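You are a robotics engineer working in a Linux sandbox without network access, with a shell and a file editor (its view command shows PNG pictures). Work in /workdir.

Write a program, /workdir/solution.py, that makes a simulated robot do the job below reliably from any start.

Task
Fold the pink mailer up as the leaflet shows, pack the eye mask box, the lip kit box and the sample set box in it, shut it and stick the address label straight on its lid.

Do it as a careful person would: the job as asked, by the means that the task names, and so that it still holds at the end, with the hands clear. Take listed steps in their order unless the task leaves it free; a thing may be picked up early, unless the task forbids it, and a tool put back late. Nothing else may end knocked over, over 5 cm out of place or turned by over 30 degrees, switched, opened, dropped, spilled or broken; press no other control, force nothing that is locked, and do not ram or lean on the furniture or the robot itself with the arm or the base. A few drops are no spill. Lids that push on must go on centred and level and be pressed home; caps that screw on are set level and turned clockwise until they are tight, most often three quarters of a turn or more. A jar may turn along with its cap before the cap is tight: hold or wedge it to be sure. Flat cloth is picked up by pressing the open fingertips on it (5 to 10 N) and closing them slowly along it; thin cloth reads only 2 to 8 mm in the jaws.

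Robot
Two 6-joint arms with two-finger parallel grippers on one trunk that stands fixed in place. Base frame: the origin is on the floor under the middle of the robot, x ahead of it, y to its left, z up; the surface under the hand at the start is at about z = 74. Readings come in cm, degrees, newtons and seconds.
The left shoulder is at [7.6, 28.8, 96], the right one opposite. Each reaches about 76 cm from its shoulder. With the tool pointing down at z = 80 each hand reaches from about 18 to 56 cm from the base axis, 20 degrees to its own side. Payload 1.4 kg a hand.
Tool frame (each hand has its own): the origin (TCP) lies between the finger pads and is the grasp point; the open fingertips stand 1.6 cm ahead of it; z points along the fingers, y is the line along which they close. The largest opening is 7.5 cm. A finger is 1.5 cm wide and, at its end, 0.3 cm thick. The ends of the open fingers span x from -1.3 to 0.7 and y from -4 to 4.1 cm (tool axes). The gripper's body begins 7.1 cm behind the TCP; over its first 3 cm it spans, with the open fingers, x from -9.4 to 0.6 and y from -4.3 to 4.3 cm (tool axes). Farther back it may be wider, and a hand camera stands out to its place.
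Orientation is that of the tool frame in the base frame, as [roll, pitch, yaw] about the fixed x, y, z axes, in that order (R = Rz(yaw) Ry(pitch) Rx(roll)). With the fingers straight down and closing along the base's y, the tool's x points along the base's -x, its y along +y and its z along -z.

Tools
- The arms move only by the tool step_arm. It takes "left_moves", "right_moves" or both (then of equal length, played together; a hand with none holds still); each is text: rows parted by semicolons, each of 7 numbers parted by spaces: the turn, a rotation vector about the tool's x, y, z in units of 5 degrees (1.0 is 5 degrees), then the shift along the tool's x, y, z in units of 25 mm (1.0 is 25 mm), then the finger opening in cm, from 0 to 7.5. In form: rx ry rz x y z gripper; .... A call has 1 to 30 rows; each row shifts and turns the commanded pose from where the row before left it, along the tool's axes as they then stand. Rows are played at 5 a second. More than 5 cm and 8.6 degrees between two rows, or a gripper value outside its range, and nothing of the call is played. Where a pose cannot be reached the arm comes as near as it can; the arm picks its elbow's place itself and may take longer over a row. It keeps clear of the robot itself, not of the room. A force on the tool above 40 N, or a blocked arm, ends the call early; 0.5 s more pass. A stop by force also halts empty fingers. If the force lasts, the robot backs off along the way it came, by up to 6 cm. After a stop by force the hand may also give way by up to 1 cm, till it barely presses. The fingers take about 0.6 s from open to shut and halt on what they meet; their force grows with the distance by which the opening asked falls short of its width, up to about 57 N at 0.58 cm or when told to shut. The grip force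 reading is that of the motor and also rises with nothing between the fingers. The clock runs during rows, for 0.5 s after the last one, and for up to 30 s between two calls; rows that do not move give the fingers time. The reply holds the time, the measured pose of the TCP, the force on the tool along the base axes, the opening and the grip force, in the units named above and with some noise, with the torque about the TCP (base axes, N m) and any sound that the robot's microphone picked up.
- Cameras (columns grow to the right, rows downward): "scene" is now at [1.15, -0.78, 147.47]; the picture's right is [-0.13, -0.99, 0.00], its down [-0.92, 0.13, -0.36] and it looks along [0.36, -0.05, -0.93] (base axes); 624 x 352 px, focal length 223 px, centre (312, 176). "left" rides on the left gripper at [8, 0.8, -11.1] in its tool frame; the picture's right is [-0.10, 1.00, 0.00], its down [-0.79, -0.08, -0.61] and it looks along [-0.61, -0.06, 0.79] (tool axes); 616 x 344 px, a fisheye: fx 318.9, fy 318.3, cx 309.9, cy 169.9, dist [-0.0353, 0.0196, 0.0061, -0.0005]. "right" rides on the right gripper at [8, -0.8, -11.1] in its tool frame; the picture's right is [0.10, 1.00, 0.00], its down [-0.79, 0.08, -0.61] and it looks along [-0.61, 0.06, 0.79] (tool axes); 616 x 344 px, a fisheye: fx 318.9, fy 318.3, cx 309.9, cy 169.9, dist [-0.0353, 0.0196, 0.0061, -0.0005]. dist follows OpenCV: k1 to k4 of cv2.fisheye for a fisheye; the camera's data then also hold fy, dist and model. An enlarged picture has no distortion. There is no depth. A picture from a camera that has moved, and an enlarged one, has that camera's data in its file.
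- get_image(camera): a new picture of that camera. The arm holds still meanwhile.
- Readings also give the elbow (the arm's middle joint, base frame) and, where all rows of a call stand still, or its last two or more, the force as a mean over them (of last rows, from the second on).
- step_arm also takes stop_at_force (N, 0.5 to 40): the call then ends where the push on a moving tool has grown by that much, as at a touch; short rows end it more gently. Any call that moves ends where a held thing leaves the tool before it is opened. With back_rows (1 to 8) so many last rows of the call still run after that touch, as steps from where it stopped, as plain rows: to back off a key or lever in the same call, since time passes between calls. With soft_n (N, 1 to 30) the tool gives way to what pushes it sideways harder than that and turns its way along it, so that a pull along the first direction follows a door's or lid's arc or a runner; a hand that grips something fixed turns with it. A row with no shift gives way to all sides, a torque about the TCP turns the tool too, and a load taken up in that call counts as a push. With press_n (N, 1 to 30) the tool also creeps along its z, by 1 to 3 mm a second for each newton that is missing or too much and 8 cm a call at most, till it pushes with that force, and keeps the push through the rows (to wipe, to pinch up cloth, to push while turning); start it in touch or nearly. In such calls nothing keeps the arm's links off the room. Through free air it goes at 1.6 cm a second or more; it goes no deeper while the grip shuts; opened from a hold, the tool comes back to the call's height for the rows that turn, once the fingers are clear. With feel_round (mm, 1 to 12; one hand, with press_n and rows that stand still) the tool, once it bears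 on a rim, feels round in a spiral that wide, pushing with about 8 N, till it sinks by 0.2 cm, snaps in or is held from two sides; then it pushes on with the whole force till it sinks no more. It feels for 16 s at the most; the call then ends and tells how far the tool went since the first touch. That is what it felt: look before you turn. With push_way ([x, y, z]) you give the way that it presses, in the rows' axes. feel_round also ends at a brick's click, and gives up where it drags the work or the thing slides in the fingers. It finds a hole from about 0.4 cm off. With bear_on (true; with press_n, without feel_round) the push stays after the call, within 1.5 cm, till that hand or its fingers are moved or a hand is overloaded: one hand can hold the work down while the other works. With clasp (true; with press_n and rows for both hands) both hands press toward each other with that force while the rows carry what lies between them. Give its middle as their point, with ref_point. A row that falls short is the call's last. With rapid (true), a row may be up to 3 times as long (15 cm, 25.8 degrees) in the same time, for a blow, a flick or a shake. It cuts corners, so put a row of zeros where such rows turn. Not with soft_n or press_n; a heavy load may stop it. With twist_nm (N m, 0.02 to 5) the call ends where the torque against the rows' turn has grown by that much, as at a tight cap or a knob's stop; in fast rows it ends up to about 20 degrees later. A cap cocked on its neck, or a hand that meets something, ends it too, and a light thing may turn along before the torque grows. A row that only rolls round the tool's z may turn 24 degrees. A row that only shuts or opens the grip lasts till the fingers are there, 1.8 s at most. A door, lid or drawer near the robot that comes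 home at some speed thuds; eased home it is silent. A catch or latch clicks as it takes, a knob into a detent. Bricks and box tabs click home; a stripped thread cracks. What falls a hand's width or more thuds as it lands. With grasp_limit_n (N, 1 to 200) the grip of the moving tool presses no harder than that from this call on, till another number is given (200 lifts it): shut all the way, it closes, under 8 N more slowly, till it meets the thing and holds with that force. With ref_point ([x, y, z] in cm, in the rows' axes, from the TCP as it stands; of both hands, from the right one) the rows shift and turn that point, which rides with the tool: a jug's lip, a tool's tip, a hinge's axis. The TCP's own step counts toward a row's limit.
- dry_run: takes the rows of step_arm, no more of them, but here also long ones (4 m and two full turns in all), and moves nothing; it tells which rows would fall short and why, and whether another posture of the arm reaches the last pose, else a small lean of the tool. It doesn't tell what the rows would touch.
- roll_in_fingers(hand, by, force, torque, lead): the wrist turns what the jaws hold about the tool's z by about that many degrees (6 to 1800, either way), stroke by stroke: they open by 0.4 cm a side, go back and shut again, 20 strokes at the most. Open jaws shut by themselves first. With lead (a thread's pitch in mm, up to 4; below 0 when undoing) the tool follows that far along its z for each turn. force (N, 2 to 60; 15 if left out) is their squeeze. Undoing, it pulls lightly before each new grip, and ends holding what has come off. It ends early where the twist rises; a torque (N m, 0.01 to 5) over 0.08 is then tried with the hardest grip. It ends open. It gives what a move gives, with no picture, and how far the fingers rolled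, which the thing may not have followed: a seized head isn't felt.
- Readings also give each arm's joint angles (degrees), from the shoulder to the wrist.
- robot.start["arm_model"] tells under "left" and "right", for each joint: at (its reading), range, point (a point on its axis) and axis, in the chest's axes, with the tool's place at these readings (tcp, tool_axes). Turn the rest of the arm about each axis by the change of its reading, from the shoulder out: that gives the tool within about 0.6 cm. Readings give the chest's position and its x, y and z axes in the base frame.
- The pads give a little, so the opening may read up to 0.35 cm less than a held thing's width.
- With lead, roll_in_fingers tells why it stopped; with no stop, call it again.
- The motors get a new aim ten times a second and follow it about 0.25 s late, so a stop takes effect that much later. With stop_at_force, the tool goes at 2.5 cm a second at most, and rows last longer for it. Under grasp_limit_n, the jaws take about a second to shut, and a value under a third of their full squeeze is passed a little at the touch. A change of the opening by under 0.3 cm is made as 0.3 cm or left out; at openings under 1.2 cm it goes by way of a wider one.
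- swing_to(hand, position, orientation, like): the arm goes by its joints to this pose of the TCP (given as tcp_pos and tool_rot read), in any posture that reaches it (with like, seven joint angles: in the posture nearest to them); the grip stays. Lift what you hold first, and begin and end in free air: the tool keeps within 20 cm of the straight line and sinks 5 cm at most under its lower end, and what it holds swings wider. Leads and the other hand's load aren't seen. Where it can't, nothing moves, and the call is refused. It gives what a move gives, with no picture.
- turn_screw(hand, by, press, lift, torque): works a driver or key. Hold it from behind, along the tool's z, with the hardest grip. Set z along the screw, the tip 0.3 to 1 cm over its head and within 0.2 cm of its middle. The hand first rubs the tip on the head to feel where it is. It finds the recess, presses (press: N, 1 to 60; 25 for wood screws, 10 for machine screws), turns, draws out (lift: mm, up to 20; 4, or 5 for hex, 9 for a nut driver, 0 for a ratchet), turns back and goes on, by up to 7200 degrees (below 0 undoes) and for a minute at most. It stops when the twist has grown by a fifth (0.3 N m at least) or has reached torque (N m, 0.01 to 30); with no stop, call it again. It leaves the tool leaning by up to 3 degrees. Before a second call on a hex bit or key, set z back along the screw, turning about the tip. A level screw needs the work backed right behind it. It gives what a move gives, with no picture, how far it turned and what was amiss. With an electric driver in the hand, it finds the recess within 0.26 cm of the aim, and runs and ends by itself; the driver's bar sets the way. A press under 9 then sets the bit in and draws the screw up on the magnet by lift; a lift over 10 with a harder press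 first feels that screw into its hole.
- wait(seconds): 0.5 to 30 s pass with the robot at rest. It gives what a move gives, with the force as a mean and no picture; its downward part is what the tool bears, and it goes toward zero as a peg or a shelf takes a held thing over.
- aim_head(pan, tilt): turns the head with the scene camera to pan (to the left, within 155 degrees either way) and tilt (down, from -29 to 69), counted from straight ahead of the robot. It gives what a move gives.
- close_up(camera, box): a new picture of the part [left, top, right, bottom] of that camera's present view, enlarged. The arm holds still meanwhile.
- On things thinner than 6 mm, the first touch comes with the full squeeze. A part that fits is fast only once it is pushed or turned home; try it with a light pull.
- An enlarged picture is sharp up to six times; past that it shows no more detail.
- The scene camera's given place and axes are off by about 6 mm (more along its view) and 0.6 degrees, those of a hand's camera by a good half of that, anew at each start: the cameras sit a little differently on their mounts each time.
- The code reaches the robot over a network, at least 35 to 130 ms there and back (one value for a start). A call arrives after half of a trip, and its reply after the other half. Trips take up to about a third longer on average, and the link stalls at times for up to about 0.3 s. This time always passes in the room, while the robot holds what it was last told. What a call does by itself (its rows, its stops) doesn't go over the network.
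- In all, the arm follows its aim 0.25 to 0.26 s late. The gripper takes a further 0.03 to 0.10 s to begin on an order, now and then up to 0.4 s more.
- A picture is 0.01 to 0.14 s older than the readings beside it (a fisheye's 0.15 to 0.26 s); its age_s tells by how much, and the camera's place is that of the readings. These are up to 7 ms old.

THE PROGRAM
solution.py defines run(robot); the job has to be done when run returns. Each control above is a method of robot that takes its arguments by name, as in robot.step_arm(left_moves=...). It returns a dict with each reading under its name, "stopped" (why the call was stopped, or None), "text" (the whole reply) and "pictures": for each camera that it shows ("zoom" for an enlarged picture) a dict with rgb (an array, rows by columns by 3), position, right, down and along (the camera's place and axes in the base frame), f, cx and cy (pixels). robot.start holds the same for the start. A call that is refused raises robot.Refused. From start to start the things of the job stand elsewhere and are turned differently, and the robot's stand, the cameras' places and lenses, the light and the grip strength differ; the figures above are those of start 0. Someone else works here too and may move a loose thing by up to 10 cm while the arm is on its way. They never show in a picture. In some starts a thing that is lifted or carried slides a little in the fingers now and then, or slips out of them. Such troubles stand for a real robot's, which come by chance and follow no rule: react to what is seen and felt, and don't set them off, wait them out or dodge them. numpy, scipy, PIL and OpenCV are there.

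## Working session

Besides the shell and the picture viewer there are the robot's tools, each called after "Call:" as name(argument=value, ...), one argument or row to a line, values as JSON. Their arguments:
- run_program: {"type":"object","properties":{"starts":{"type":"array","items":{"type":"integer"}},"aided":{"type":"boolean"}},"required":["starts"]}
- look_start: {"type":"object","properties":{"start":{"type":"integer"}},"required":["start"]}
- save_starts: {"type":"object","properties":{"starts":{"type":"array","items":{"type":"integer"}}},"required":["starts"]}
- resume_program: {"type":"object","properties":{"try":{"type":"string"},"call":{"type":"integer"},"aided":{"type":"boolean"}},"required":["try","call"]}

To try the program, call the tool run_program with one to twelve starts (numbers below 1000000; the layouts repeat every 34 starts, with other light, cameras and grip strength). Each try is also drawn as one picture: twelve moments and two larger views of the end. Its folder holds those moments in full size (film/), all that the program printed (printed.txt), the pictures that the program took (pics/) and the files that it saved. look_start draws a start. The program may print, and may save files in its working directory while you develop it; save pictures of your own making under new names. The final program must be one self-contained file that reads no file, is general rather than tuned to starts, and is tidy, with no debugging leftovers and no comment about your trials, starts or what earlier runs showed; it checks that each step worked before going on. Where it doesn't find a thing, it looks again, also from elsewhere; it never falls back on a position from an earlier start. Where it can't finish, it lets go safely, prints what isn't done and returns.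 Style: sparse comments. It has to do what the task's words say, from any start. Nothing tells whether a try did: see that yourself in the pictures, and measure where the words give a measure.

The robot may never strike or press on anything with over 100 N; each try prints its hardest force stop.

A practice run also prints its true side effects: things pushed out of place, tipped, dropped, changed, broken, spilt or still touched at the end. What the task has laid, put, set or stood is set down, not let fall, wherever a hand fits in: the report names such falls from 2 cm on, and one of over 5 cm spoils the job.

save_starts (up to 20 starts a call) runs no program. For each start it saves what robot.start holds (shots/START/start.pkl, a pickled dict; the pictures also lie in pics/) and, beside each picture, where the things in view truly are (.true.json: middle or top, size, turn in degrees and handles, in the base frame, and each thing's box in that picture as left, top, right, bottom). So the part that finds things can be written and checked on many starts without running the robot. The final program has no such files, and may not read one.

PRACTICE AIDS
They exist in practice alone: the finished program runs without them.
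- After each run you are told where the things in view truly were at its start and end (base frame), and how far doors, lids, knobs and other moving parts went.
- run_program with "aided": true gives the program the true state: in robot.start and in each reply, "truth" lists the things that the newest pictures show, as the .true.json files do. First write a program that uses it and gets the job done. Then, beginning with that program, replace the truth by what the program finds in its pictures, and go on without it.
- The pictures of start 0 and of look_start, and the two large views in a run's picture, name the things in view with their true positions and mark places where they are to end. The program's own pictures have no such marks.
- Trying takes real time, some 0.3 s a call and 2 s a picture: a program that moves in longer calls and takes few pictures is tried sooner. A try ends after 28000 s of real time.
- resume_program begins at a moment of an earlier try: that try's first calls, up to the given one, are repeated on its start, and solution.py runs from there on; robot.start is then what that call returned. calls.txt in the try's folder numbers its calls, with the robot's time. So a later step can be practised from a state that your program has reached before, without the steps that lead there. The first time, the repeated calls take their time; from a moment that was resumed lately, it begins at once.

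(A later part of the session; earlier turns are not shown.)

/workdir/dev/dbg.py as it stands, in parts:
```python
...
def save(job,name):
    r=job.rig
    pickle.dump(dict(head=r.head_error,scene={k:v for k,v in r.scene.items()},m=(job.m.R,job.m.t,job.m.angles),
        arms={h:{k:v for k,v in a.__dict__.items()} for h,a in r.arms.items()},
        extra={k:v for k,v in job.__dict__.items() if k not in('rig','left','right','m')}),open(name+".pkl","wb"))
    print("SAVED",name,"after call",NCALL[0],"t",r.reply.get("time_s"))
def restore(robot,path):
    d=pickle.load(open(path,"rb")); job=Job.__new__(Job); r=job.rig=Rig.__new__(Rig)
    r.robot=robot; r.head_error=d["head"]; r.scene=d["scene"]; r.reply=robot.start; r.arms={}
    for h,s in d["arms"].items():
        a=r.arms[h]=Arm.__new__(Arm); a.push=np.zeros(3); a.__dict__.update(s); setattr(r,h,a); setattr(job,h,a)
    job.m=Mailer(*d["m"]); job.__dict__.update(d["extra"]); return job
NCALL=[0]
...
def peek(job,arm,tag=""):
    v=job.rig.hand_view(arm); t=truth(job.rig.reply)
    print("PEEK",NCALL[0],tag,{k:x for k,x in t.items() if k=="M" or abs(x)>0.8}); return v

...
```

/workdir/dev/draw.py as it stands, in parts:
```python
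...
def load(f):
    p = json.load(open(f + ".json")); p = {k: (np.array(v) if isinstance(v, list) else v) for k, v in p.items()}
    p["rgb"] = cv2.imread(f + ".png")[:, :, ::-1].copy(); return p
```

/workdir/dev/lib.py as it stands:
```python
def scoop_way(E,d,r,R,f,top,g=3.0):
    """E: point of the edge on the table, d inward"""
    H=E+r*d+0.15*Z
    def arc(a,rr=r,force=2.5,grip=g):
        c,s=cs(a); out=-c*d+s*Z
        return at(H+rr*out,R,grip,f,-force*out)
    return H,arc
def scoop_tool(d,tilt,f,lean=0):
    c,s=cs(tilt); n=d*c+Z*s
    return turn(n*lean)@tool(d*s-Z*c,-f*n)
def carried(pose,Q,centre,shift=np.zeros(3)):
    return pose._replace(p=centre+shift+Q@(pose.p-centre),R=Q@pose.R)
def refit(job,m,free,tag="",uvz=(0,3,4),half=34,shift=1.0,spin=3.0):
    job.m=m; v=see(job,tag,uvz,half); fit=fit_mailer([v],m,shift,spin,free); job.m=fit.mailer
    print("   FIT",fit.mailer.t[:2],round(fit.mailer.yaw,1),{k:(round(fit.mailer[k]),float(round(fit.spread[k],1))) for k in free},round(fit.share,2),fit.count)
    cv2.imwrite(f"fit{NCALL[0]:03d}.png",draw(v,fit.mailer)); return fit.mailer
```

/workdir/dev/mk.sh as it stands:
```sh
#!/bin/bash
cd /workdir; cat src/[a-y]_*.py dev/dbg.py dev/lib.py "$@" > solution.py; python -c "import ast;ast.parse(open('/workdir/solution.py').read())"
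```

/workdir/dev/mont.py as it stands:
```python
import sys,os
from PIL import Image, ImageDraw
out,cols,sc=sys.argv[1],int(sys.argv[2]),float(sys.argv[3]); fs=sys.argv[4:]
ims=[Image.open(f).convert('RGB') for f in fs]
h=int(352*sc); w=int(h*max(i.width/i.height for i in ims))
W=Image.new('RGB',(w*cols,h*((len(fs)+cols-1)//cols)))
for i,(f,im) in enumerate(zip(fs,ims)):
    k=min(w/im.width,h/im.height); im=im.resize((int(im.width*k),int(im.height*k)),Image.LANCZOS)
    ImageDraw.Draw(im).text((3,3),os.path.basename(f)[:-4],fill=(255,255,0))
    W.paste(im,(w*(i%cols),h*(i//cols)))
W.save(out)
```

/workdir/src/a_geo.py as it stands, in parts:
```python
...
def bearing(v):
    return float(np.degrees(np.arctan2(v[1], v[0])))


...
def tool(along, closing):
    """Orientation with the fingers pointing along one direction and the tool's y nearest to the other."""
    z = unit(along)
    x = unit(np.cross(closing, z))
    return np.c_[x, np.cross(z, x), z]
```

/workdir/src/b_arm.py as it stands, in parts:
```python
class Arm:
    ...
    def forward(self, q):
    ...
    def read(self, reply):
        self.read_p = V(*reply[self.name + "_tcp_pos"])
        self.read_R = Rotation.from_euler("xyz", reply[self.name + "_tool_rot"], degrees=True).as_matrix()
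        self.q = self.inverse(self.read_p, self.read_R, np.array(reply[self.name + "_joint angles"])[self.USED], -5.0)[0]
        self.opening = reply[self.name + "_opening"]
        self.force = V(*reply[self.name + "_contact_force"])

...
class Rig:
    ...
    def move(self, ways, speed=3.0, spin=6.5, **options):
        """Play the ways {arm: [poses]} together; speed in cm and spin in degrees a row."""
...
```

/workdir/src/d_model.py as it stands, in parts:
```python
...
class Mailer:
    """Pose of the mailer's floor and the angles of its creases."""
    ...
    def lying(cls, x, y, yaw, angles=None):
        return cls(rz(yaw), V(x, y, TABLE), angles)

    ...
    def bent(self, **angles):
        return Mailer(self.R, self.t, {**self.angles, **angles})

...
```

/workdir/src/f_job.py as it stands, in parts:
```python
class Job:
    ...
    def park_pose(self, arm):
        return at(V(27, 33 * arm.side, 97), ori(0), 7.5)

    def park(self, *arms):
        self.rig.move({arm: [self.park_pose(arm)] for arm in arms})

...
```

View /workdir/m1.png

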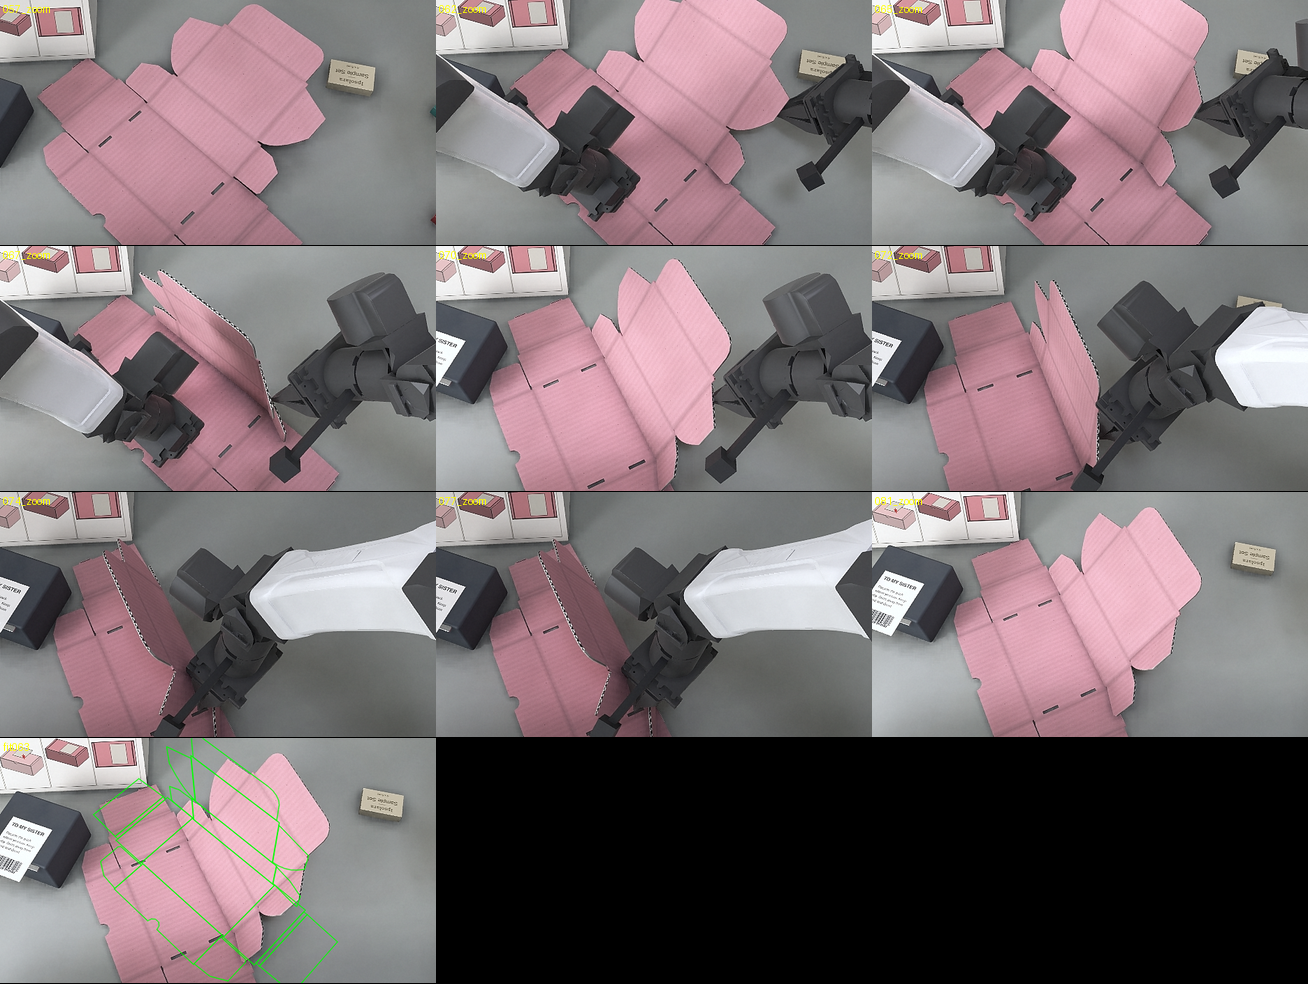

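```bash
cd /workdir
cat >> dev/lib.py <<'E'
def ear_pose(m,ear,r,lean,grip,finger=0,h=3.0,sense=1):
    """fingers in the ear's plane, tips r from its crease"""
    k=1 if ear[-1]=="R" else -1; w=1 if ear[3]=="B" else -1
    i=NAMES.index(ear); R=m.Rs[i]; c,s=cs(lean)
    return at(m.on(ear,k*(8.98+r),w*(5.9+h)),tool(R@V(-k*c,-w*s,0),sense*R[:,2]),grip,finger)
E
cat > dev/e.py <<'E'
def run(robot):
    job=restore(robot,"/workdir/runs/024_start4/carried.pkl"); NCALL[0]=44; rig=job.rig; m=job.m
    L,Rt=job.left,job.right
    m=job.m=Mailer.lying(35.65,3.25,-134.7,dict(back=17,earBR=25))
    U,W=m.R[:,0],m.R[:,1]
    def ep(a,r,g,th=17,f=0): return ear_pose(m.bent(earBR=a,back=th),"earBR",r,28,g,f,h=2.6)
    A=ep(38,2.2,3); pre=A._replace(p=A.p-6*A.R[:,2])
    rig.go(Rt,pre._replace(p=pre.p+5*Z),pre,A,speed=2.5); peek(job,Rt)
    rig.go(Rt,ep(42,2.2,1.5),ep(50,2.2,0),ep(50,2.2,0),ep(50,2.2,0)); tell(job,Rt,"shut")
    rig.go(Rt,*[ep(50,2.2,0,th) for th in range(30,81,10)]); tell(job,Rt,"up"); see(job)
    A=ep(30,2.2,0,39); B=A._replace(grip=3)
    rig.go(Rt,ep(45,2.2,0,60),A,B,B,B._replace(p=B.p-5*B.R[:,2]+1*Z)); job.park(Rt)
    m=refit(job,m.bent(back=37,earBR=25),dict(back=8,earBR=10)); save(job,"raised")
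    U,W=m.R[:,0],m.R[:,1]
    RH=ori(bearing(W),14); P=m(-19.2,0,0.3); gh=5
    def stick(th,out=0,push=np.zeros(3)):
        c,s=cs(th); r=np.interp(th,(30,60,120,165),(23.4,21.5,21,14))+out; dz=np.interp(th,(30,60,90),(3,1,0))
        return at(m(2,5.9+r*c+np.interp(th,(30,90),(1.2,0.5)),0.15+r*s-dz),ori(bearing(-U),np.interp(th,(30,90,140,170),(30,30,12,5)),90),0,push=push)
    a0=int(m["back"]); S=stick(a0,2)
    rig.move({L:[at(P+10*Z,RH,gh),at(P+1*Z,RH,gh)],Rt:[S._replace(p=S.p+8*Z),S]})
    rig.go(L,at(P,RH,gh),at(P,RH,gh,push=-16*Z),speed=0.7); see(job)
    for a1 in (70,110,140,160,172):
        rig.go(Rt,*[stick(a) for a in np.linspace(a0,a1,5)],speed=2.5); a0=a1; tell(job,Rt,a1); see(job)
    rig.go(Rt,stick(177),stick(177,push=-4*Z),speed=1); tell(job,Rt,"press"); see(job)
    rig.go(Rt,*[stick(a) for a in range(170,69,-10)]); S=Rt.goal; rig.go(Rt,S._replace(p=S.p+12*U+3*W))
    rig.move({L:[at(P+1*Z,RH,gh),at(P+12*Z,RH,gh),job.park_pose(L)],Rt:[job.park_pose(Rt)]})
    refit(job,m.bent(back=88,earBR=10),dict(back=12,earBR=10,lid=5,wingR=5)); save(job,"back")
E
dev/mk.sh dev/e.py
cat > dev/dry.py <<'E'
# offline dry run of solution.py's run() with a kinematic fake robot (no pictures)
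import sys,pickle,re
src=open('/workdir/solution.py').read(); exec(src)
class Dry:
    def __init__(s): s.start=pickle.load(open('/workdir/shots/4/start.pkl','rb'))
def _call(self,name,**a):
    NCALL[0]+=1
    for arm in self.arms.values(): arm.q=arm.aim.copy(); arm.opening=arm.grip; arm.read_p,arm.read_R=arm.forward(arm.q)[:2]
    self.reply=dict(stopped=None,text="",time_s=0); return self.reply
Rig.call=_call
_plan=Arm.plan
def plan(self,way,speed,spin):
    out=_plan(self,way,speed,spin)
    q=np.array([o[0] for o in out]); mg=np.minimum(q-self.limits[:,0],self.limits[:,1]-q).min(0)
    xs=[]
    for qq in q:
        p,R=self.forward(qq)[:2]; P=p+np.array([[8.5,0,-12],[-9.4,4.3,-8],[-9.4,-4.3,-8],[.6,4.3,-8],[.6,-4.3,-8],[-4.4,0,-24]])@R.T; xs.append([(P[:,0]-[2,0,0,0,0,4]).min(),(P[:,2]-[2,0,0,0,0,4]).min()-74])
    xs=np.min(xs,0)
    if mg.min()<4 or xs[0]<17 or xs[1]<1.0: print("  WARN call",NCALL[0]+1,self.name,"joint margin",mg.round(),"min x,z",xs.round(1))
    return out
Arm.plan=plan
see=peek=closeup=micro=lambda *a,**k:NCALL.__setitem__(0,NCALL[0]+1)
tell=save=lambda *a,**k:None
def refit(job,m,*a,**k): NCALL[0]+=1; job.m=m; return m
run(Dry()); print("dry ok",NCALL[0])
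E
python dev/dry.py
```

```text
  WARN call 48 right joint margin [115.  94.  24.  60.  47.  62.] min x,z [10.   2.5]
  WARN call 50 right joint margin [119.  92.  13.  38.  54.  64.] min x,z [11.3  3.6]
  WARN call 51 right joint margin [139.  77.  18.  13.  56.  87.] min x,z [15.3 12.8]
dry ok 71
```

```bash
cd /workdir; python - <<'E'
s=open('dev/e.py').read()
s=s.replace('''    rig.go(Rt,*[ep(50,2.2,0,th) for th in range(30,81,10)])''','''    m=job.m=Mailer.lying(38.5,-3,-128,m.angles)
    rig.go(Rt,*[ep(50,2.2,0,th) for th in range(20,81,10)])''')
open('dev/e.py','w').write(s)
E
dev/mk.sh dev/e.py; python dev/dry.py
```

```text
  WARN call 48 right joint margin [136.  85.  15.  34.  49.  72.] min x,z [14.1  2.3]
  WARN call 50 right joint margin [140.  89.  15.  38.  40.  87.] min x,z [15.6  3.3]
dry ok 71
```

Call:
resume_program(
  try="024_start4",
  call=44,
  aided=true,
)

```text
start 4: the program ran to its end; ended at 109 s after 27 calls; force stops 0; side effects: none; picture: runs/027_start4/film.png
truly, at the start (base frame, cm): pink mailer middle [36.6, -5.0, 74.1], turned -91.0 degrees; eye mask box middle [46.0, -43.1, 74.8], turned -52.0 degrees; pink mailer inside top [37.0, -5.0, 74.3], turned -91.0 degrees; lip kit box middle [29.1, -38.5, 74.8], turned -45.0 degrees; sample set box middle [51.3, -26.4, 74.8], turned 76.0 degrees; address label middle [39.3, 32.5, 81.5], turned -111.0 degrees; pink mailer right inner wall middle [36.3, -24.4, 74.1], turned to 0.0 degrees (shut 90.0, open 0.0); label feeder middle [42.6, 31.2, 77.7], turned -111.0 degrees; pink mailer right wall top middle [36.4, -21.0, 74.1], turned to 0.0 degrees (shut 90.0, open 0.0); pink mailer right front ear middle [27.5, -16.5, 74.1], turned to -0.0 degrees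 (shut 90.0, open 0.0); pink mailer right outer wall middle [36.4, -17.5, 74.1], turned to -0.0 degrees (shut 90.0, open 0.0); pink mailer right back ear middle [45.4, -16.8, 74.1], turned to 0.0 degrees (shut 90.0, open 0.0); pink mailer front wall middle [27.6, -4.9, 74.1], turned to 0.0 degrees (shut 90.0, open 0.0); pink mailer left inner wall middle [37.0, 14.4, 74.1], turned to 0.0 degrees (shut 90.0, open 0.0); mailer leaflet middle [63.4, 36.2, 87.3], turned -90.0 degrees; pink mailer left wall top middle [36.9, 11.0, 74.1], turned to 0.0 degrees (shut 90.0, open 0.0)
truly, at the end (base frame, cm): pink mailer middle [39.3, -2.2, 74.2], turned -128.0 degrees; eye mask box middle [46.0, -43.1, 74.8], turned -52.0 degrees; pink mailer inside top [39.7, -2.5, 74.3], turned -128.0 degrees; lip kit box middle [29.1, -38.5, 74.8], turned -45.0 degrees; sample set box middle [51.3, -26.4, 74.8], turned 76.0 degrees; address label middle [39.3, 32.5, 81.5], turned -111.0 degrees; pink mailer right lid wing middle [36.7, -13.5, 85.8], turned to 0.0 degrees (shut 90.0, open 0.0); label feeder middle [42.6, 31.2, 77.7], turned -111.0 degrees; pink mailer right inner wall middle [27.4, -17.5, 74.3], turned to 1.3 degrees (shut 90.0, open 0.0); pink mailer right back ear middle [37.1, -15.2, 77.2], turned to 3.6 degrees (shut 90.0, open 0.0); pink mailer right wall top middle [29.5, -14.8, 74.2], turned to 1.3 degrees (shut 90.0, open 0.0); pink mailer right outer wall middle [31.7, -12.1, 74.2], turned to 0.0 degrees (shut 90.0, open 0.0); pink mailer tuck flap middle [40.9, -3.4, 93.8], turned to -1.1 degrees (shut 90.0, open 0.0); pink mailer lid middle [43.2, -5.2, 85.8], turned to 28.5 degrees (shut 90.0, open 0.0); pink mailer left front ear middle [39.4, 12.4, 74.2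], turned to 1.4 degrees (shut 90.0, open 0.0); pink mailer right front ear middle [25.2, -5.9, 74.2], turned to 0.2 degrees (shut 90.0, open 0.0)
truly, parts that move: pink mailer right inner wall turns from 90 (shut) to 0 (open) degrees: 0 at the start, 0 to 1.3 on the way, 1.3 at the end; pink mailer right wall top turns from 90 (shut) to 0 (open) degrees: 0 at the start, 0 to 1.3 on the way, 1.3 at the end; pink mailer right front ear turns from 90 (shut) to 0 (open) degrees: -0 at the start, -0 to 0.2 on the way, 0.2 at the end; pink mailer right outer wall turns from 90 (shut) to 0 (open) degrees: -0 at the start, -0 to 0.2 on the way, 0 at the end; pink mailer right back ear turns from 90 (shut) to 0 (open) degrees: 0 at the start, 0 to 49.7 on the way, 3.6 at the end; pink mailer front wall turns from 90 (shut) to 0 (open) degrees: 0 at the start, 0 to 0.5 on the way, 0.5 at the end; pink mailer left inner wall turns from 90 (shut) to 0 (open) degrees: 0 at the start, 0 to 0.2 on the way, 0.2 at the end; pink mailer left wall top turns from 90 (shut) to 0 (open) degrees: 0 at the start, -0.2 to 0 on the way, -0.2 at the end
PEEK 46  {'M': ([36.4, 3.8, 74.2], -135.0, 0), 'earBR': 24.7, 'back': 17.8}
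shut [47] right tip [10.39  7.81  2.78] goal [10.4   7.89  2.51] F [ 0.92  0.21 -0.1 ] dq [-0.12 -0.47  0.59 -0.75 -0.54  0.17] open 0.2
up [48] right tip [10.14  4.34  3.27] goal [10.4   4.69  2.99] F [ 0.95 -0.4   3.2 ] dq [ 0.1  -0.61  0.44 -0.59 -1.    0.8 ] open 0.2
SEE 49  {'M': ([39.2, -2.1, 74.2], -128.0, 0), 'earBR': 49.7, 'back': 77.6, 'lid': -1.5}
SEE 52  {'M': ([39.4, -2.2, 74.1], -128.0, 0), 'earBR': 24.9, 'lid': -1.4}
   FIT [38.49 -2.68] -127.9 {'back': (30, 0.6), 'earBR': (23, 1.8)} 0.77 180
SAVED raised after call 52 t None
SEE 55  {'M': ([39.4, -2.2, 74.2], -128.0, 0), 'lid': -1.4}
70 [56] right tip [ 2.21 14.4  19.63] goal [ 2.01 13.95 19.59] F [-1.73  3.85 -0.5 ] dq [-0.54 -0.17  0.2  -0.41  0.12 -0.32] open 0.0
SEE 57  {'M': ([39.4, -2.2, 74.2], -128.0, 0), 'tuck': 1.3, 'lid': 6.0}
110 [58] right tip [ 1.93 -0.21 20.33] goal [ 2.01 -0.81 19.95] F [-1.69  1.85  0.5 ] dq [-0.58 -0.75  0.32 -0.78  0.47  0.29] open 0.0
SEE 59  {'M': ([39.4, -2.2, 74.3], -128.0, 1), 'tuck': 2.0, 'outerL': 0.9, 'lid': 9.4}
140 [60] right tip [ 1.92 -7.28 12.05] goal [ 2.02 -7.3  11.63] F [2.1  0.88 0.3 ] dq [-0.14 -0.69  0.13 -0.1  -0.27  0.09] open 0.0
SEE 61  {'M': ([39.3, -2.2, 74.3], -128.0, 1), 'tuck': 1.9, 'lid': 10.2, 'earBL': -1.4, 'earFL': 1.4}
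160 [62] right tip [ 1.7  -7.61  5.86] goal [ 2.02 -7.48  5.19] F [ 1.52 -0.97  2.7 ] dq [-0.17 -1.03  0.23 -0.34 -0.91  0.16] open 0.0
SEE 63  {'M': ([39.3, -2.2, 74.2], -128.0, 0), 'lid': 35.6, 'tuck': 1.4, 'earBL': -2.7, 'earFL': 1.4}
172 [64] right tip [ 1.66 -7.73  2.86] goal [ 2.02 -7.46  2.09] F [ 0.97 -0.76  3.3 ] dq [-0.04 -1.18  0.21 -0.13 -1.05  0.2 ] open 0.0
SEE 65  {'M': ([39.3, -2.2, 74.2], -128.0, 0), 'lid': 52.6, 'tuck': 1.4, 'earBL': -4.7}
press [66] right tip [ 1.7  -7.67  1.7 ] goal [ 2.02 -7.58  0.87] F [-0.3 -0.1  8.5] dq [-0.01 -1.29  0.11  0.18 -0.42  0.13] open 0.0
SEE 67  {'M': ([39.3, -2.2, 74.2], -128.0, 0), 'lid': 57.2, 'tuck': -10.1, 'earBL': -7.4}
SEE 71  {'M': ([39.3, -2.2, 74.2], -128.0, 0), 'innerR': 1.3, 'earBR': 3.6, 'topR': 1.3, 'tuck': -1.1, 'lid': 28.5, 'earFL': 1.4}
   FIT [38.46 -2.69] -128.1 {'back': (86, 1.5), 'earBR': (-1, 2.4), 'lid': (22, 1.9), 'wingR': (-3, 1.5)} 0.77 170
SAVED back after call 71 t None
```

```bash
cd /workdir; r=$(ls -d runs/* | tail -1); python dev/mont.py m1.png 3 0.7 $(ls $r/pics/*.png | grep -v /000_ ) $(ls $r/fit*.png | tail -1)
```

```text
(no output)
```

View /workdir/m1.png

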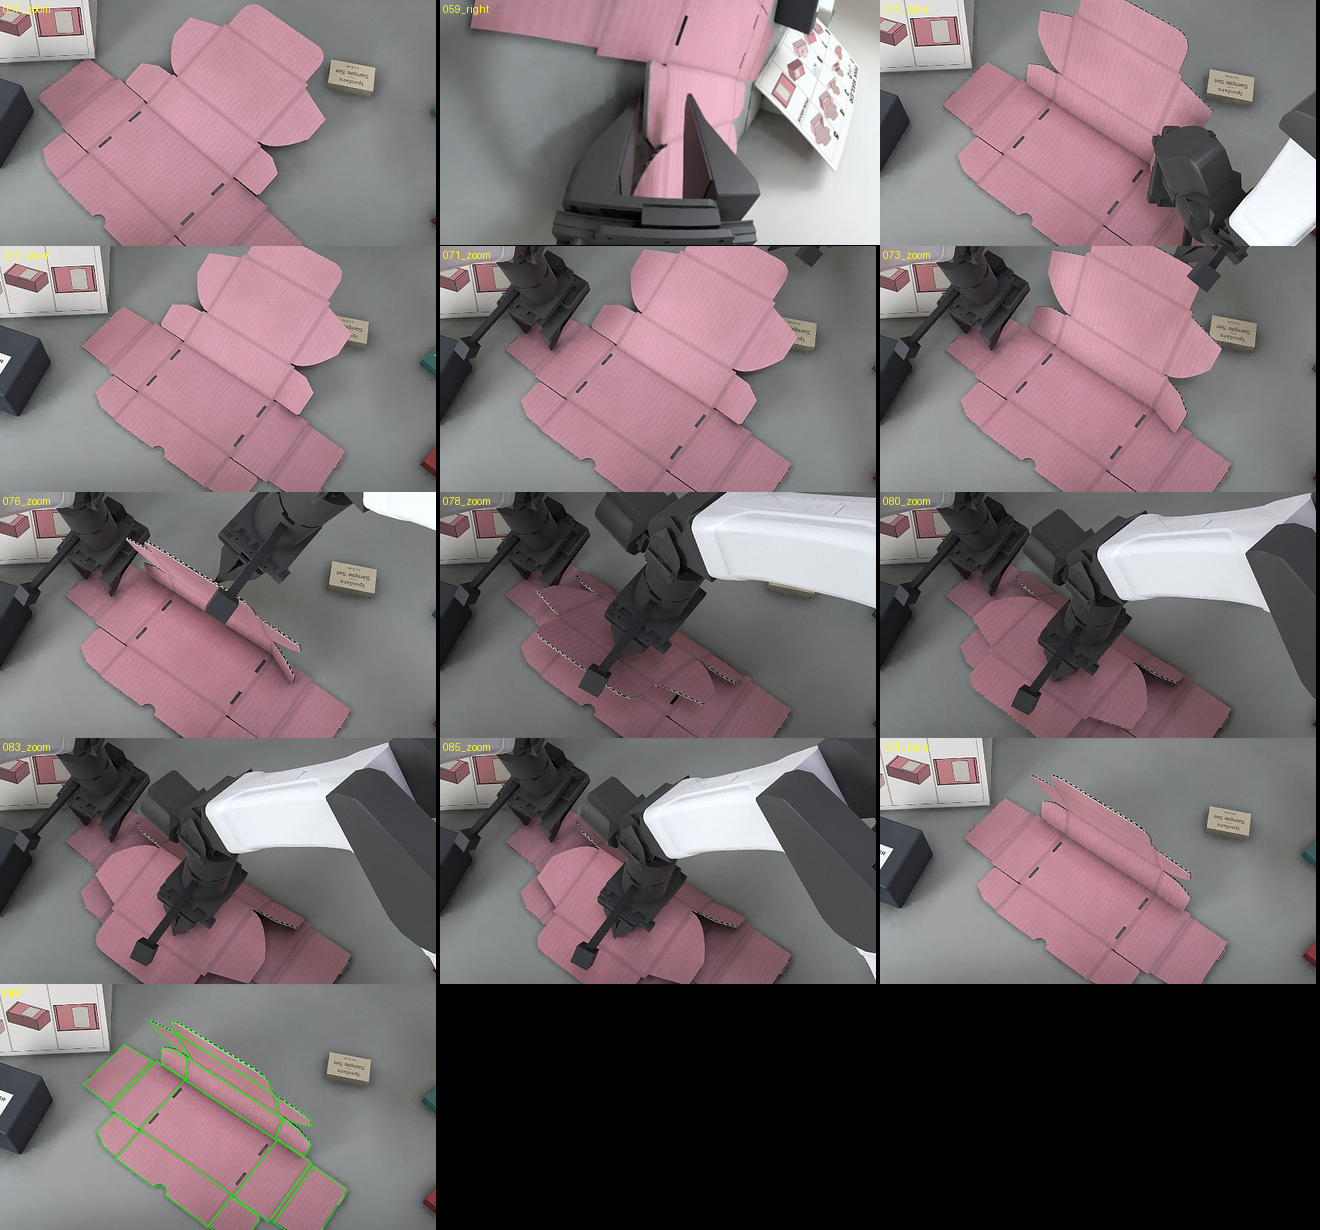

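```bash
cd /workdir; wc -l src/*.py dev/*.py; cat src/a_geo.py src/b_arm.py
```

```text
   80 src/a_geo.py
  196 src/b_arm.py
   75 src/c_view.py
  137 src/d_model.py
  184 src/e_fit.py
   44 src/f_job.py
  136 dev/base.py
   66 dev/dbg.py
   17 dev/draw.py
   25 dev/dry.py
   28 dev/e.py
   26 dev/e1.py
    4 dev/env.py
  106 dev/fit.py
   22 dev/geo.py
   21 dev/lib.py
   80 dev/model.py
   11 dev/mont.py
   12 dev/t.py
   14 dev/t2.py
   24 dev/t3.py
 1308 total
"""Fold the pink mailer, pack the three boxes, shut it and stick on the label."""
from collections import namedtuple

import cv2
import numpy as np
from scipy.spatial.transform import Rotation

TABLE = 74.0
HANDS = ("left", "right")
X, Y, Z = np.eye(3)
TIP = 1.6 * Z
DOWN = np.diag([-1.0, 1.0, -1.0])


class Failed(Exception):
    """A step of the job could not be done."""


def V(*a):
    return np.array(a, float)


def unit(v):
    return np.asarray(v, float) / np.linalg.norm(v)


def cs(a):
    return np.cos(np.radians(a)), np.sin(np.radians(a))


def wrap(a, period=360.0):
    return (a + period / 2) % period - period / 2


def turn(v):
    return cv2.Rodrigues(np.radians(np.asarray(v, float)))[0]


def rotvec(R):
    return np.degrees(Rotation.from_matrix(R).as_rotvec())


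def rx(a):
    return turn(a * X)


def ry(a):
    return turn(a * Y)


def rz(a):
    return turn(a * Z)


def ori(heading, tilt=0.0, roll=0.0):
    """Fingers tilted from straight down towards the heading, then rolled."""
    return rz(heading) @ ry(-tilt) @ DOWN @ rz(roll)


def bearing(v):
    return float(np.degrees(np.arctan2(v[1], v[0])))


# push: the force (N) with which the fingertips are to press on what they touch
Pose = namedtuple("Pose", "p R grip push", defaults=(None, np.zeros(3)))


def at(point, R, grip=None, finger=0, push=np.zeros(3)):
    """Pose with a fingertip (finger = +-1) or the middle of both tips at the point."""
    offset = TIP + (finger * grip / 2 * Y if finger else 0)
    return Pose(np.asarray(point, float) - R @ offset, R, grip, push)


def tool(along, closing):
    """Orientation with the fingers pointing along one direction and the tool's y nearest to the other."""
    z = unit(along)
    x = unit(np.cross(closing, z))
    return np.c_[x, np.cross(z, x), z]


class Arm:
    """Kinematics of one arm, with the errors between its readings and its true pose."""
    USED = [0, 1, 3, 4, 5, 6]
    # joint zeros, mount of the arm, mount of the camera (degrees, cm)
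    SPREAD = V(1.2, 1.2, 1.2, 1.8, 1.3, 2.2, .3, .3, .3, .6, .6, .05, .3, .3, .3, .25, .25, .25)
    SAG = V(0, 0.09, 0.15, 0.25, 0.45, 0)
    FRICTION = V(0.3, 0.7, 0.45, 0.45, 0.45, 0.35)
    STIFFNESS = V(1.4, 1.4, 1.4, 0.175, 0.175, 0.175)

    def __init__(self, name, start):
        model, chest = start["arm_model"][name], V(*start["chest position"])
        self.name = name
        self.side = 1 if name == "left" else -1
        self.zero = np.array(model["at"])[self.USED]
        self.limits = np.array(model["range"])[self.USED]
        self.points = np.array(model["point"])[self.USED] + chest
        self.axes = np.array([unit(model["axis"][i]) for i in self.USED])
        self.tcp = model["tcp"] + chest
        u, _, vt = np.linalg.svd(np.array(model["tool_axes"]).T)
        self.tool = u @ vt
        self.error = np.zeros(len(self.SPREAD))
        self.q = self.zero.copy()
        self.read(start)
        self.sync(self.read_p, self.read_R)
        self.grip = float(np.clip(self.opening, 0, 7.5))

    def forward(self, q):
        R, t, points, axes = np.eye(3), np.zeros(3), [], []
        for axis, point, angle in zip(self.axes, self.points, q - self.zero):
            points.append(R @ point + t)
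            axes.append(R @ axis)
            Q = turn(axis * angle)
            t = t + R @ (point - Q @ point)
            R = R @ Q
        return R @ self.tcp + t, R @ self.tool, np.array(points), np.array(axes)

    def inverse(self, p, R, q=None, margin=0.0):
        """Joint angles for a pose and how far they miss it."""
        q = V(0, 30, 80, 50, 90, 0) if q is None else q
        for _ in range(40):
            p1, R1, points, axes = self.forward(q)
            miss = np.r_[p - p1, 20 * cv2.Rodrigues(R @ R1.T)[0].ravel()]
            if np.linalg.norm(miss) < 0.005:
                break
            J = np.r_[np.cross(axes, p1 - points).T, 20 * axes.T]
            step = np.degrees(np.linalg.solve(J.T @ J + 0.3 * np.eye(6), J.T @ miss))
            step *= min(1, 25 / np.abs(step).max())
            q = np.clip(q + step, self.limits[:, 0] + margin, self.limits[:, 1] - margin)
        return q, float(np.linalg.norm(miss))

    def sag(self, q):
        p, R, points, axes = self.forward(q)
        masses = ((points[1:3].mean(0), 2, 0.9), (points[2:4].mean(0), 3, 1.2),
                  (points[4], 4, 0.4), (p - 11 * R[:, 2], 6, 0.9))
        torque = np.zeros(6)
        for centre, joints, kg in masses:
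            torque[:joints] -= 0.098 * kg * np.cross(axes, centre - points)[:joints, 2]
        return self.SAG * (torque - V(0, 7, 0, 0, 0, 0))

    def true_pose(self, q, error=None):
        e = self.error if error is None else error
        p, R = self.forward(q + e[:6] + self.sag(q))[:2]
        Q = turn(e[9:12])
        return self.points[0] + e[6:9] + Q @ (p - self.points[0]), Q @ R

    def joints_for(self, pose, near=None):
        """Joint readings at which the hand truly has this pose, and by how much it falls short."""
        e, Q = self.error, turn(self.error[9:12])
        p = self.points[0] + Q.T @ (pose.p - self.points[0] - e[6:9])
        q, miss = self.inverse(p, Q.T @ pose.R, None if near is None else near + e[:6], -5.0)
        q = q - e[:6] - self.sag(q)
        return q, miss + np.maximum(0, np.maximum(self.limits[:, 0] + 1.5 - q, q - self.limits[:, 1] + 1.5)).sum()

    def reaches(self, poses):
        q = None
        for pose in poses:
            q, miss = self.joints_for(pose, q)
            if miss > 0.1:
                return False
        return True

    def read(self, reply):
        self.read_p = V(*reply[self.name + "_tcp_pos"])
        self.read_R = Rotation.from_euler("xyz", reply[self.name + "_tool_rot"], degrees=True).as_matrix()
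        self.q = self.inverse(self.read_p, self.read_R, np.array(reply[self.name + "_joint angles"])[self.USED], -5.0)[0]
        self.opening = reply[self.name + "_opening"]
        self.force = V(*reply[self.name + "_contact_force"])

    def sync(self, p, R):
        self.sent = (p, R)
        self.aim = self.inverse(p, R, self.q, -5.0)[0]
        self.lead, self.push = np.zeros(6), np.zeros(3)

    @property
    def pose(self):
        return Pose(*self.true_pose(self.q), self.opening)

    @property
    def goal(self):
        return Pose(*self.true_pose(self.aim), self.grip, self.push)

    def tip(self, finger=0):
        p, R, opening, _ = self.pose
        return p + R @ (TIP + finger * opening / 2 * Y)

    def plan(self, way, speed, spin):
        """Evenly spaced steps along the way: joint readings, opening and push."""
        last, q, out = self.goal, self.aim, []
        for pose in way:
            pose = pose._replace(grip=last.grip) if pose.grip is None else pose
            swing = rotvec(last.R.T @ pose.R)
            count = int(np.ceil(max(np.linalg.norm(pose.p - last.p) / speed, np.linalg.norm(swing) / spin,
                                    np.linalg.norm(pose.push - last.push) / 3.5, 0.5) - 0.02))
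            for k in np.arange(1, count + 1) / count:
                q, miss = self.joints_for(Pose(last.p + k * (pose.p - last.p), last.R @ turn(k * swing)), q)
                if miss > 3.0:
                    raise Failed(f"the {self.name} hand cannot reach {np.round(pose.p)}")
                out.append((np.clip(q, self.limits[:, 0] + 1.5, self.limits[:, 1] - 1.5),
                            last.grip + k * (pose.grip - last.grip), last.push + k * (pose.push - last.push)))
            last = pose
        return out

    def rows(self, steps):
        """Rows for step_arm; each joint is led by its friction and by the push that it has to give."""
        out = []
        for q, grip, push in steps:
            p, R, points, axes = self.forward(q)
            torque = np.cross(axes, p + R @ TIP - points) / 100 @ np.c_[push, self.push]
            give, before = (torque / self.STIFFNESS[:, None]).T
            self.lead = np.clip(self.lead + 4 * (q - self.aim) + give - before, -self.FRICTION, self.FRICTION)
            p, R = self.forward(np.clip(q + self.lead + give, self.limits[:, 0] + 0.5, self.limits[:, 1] - 0.5))[:2]
            p0, R0 = self.sent
            row = np.r_[rotvec(R0.T @ R) / 5, R0.T @ (p - p0) / 2.5, np.clip(grip, 0, 7.5)]
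            out.append(" ".join(f"{x:.4f}" for x in row))
            self.sent, self.aim, self.grip, self.push = (p, R), q, grip, push
        return "; ".join(out)


class Rig:
    """The robot, moved and read in true coordinates."""
    HEAD_SPREAD = V(.45, .45, .7, .45, .45, .45)

    def __init__(self, robot):
        self.robot = robot
        self.left, self.right = (Arm(name, robot.start) for name in HANDS)
        self.arms = {"left": self.left, "right": self.right}
        self.head_error = np.zeros(6)
        self.scene = robot.start["pictures"]["scene"]
        self.reply = robot.start

    def call(self, name, **args):
        self.reply = getattr(self.robot, name)(**args)
        for arm in self.arms.values():
            if arm.name + "_tcp_pos" in self.reply:
                arm.read(self.reply)
        return self.reply

    def move(self, ways, speed=3.0, spin=6.5, **options):
        """Play the ways {arm: [poses]} together; speed in cm and spin in degrees a row."""
        plans = {arm: arm.plan(way, speed, spin) for arm, way in ways.items()}
        count = max(map(len, plans.values()))
        for first in range(0, count, 30):
            rows = {arm.name + "_moves": arm.rows((steps + steps[-1:] * (count - len(steps)))[first:first + 30])
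                    for arm, steps in plans.items()}
            reply = self.call("step_arm", **rows, **options)
            if reply["stopped"] or "out of reach" in reply["text"]:
                for arm in plans:
                    arm.sync(arm.read_p, arm.read_R)
                return False
        return True

    def go(self, arm, *way, **options):
        return self.move({arm: way}, **options)

    def swing(self, arm, pose):
        q = arm.joints_for(pose)[0]
        p, R = arm.forward(q)[:2]
        self.call("swing_to", hand=arm.name, position=p.tolist(), like=np.insert(q, 2, 0).tolist(),
                  orientation=Rotation.from_matrix(R).as_euler("xyz", degrees=True).tolist())
        arm.sync(p, R)

    def hand_view(self, arm):
        return View(self.call("get_image", camera=arm.name)["pictures"][arm.name], self, arm)

    def scene_view(self, centre=None, half=None):
        """The whole scene, or an enlargement that spans half (cm) to each side of the centre."""
        if centre is None:
            self.scene = self.call("get_image", camera="scene")["pictures"]["scene"]
            return View(self.scene, self)
        whole = View(self.scene, self)
        reach = self.scene["f"] * half / ((centre - whole.eye) @ whole.axes[2]) * whole.size / whole.size[0]
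        middle = np.clip(whole.px(centre), reach, whole.size - reach)
        box = np.r_[middle - reach, middle + reach].astype(int).tolist()
        return View(self.call("close_up", camera="scene", box=box)["pictures"]["zoom"], self)
```

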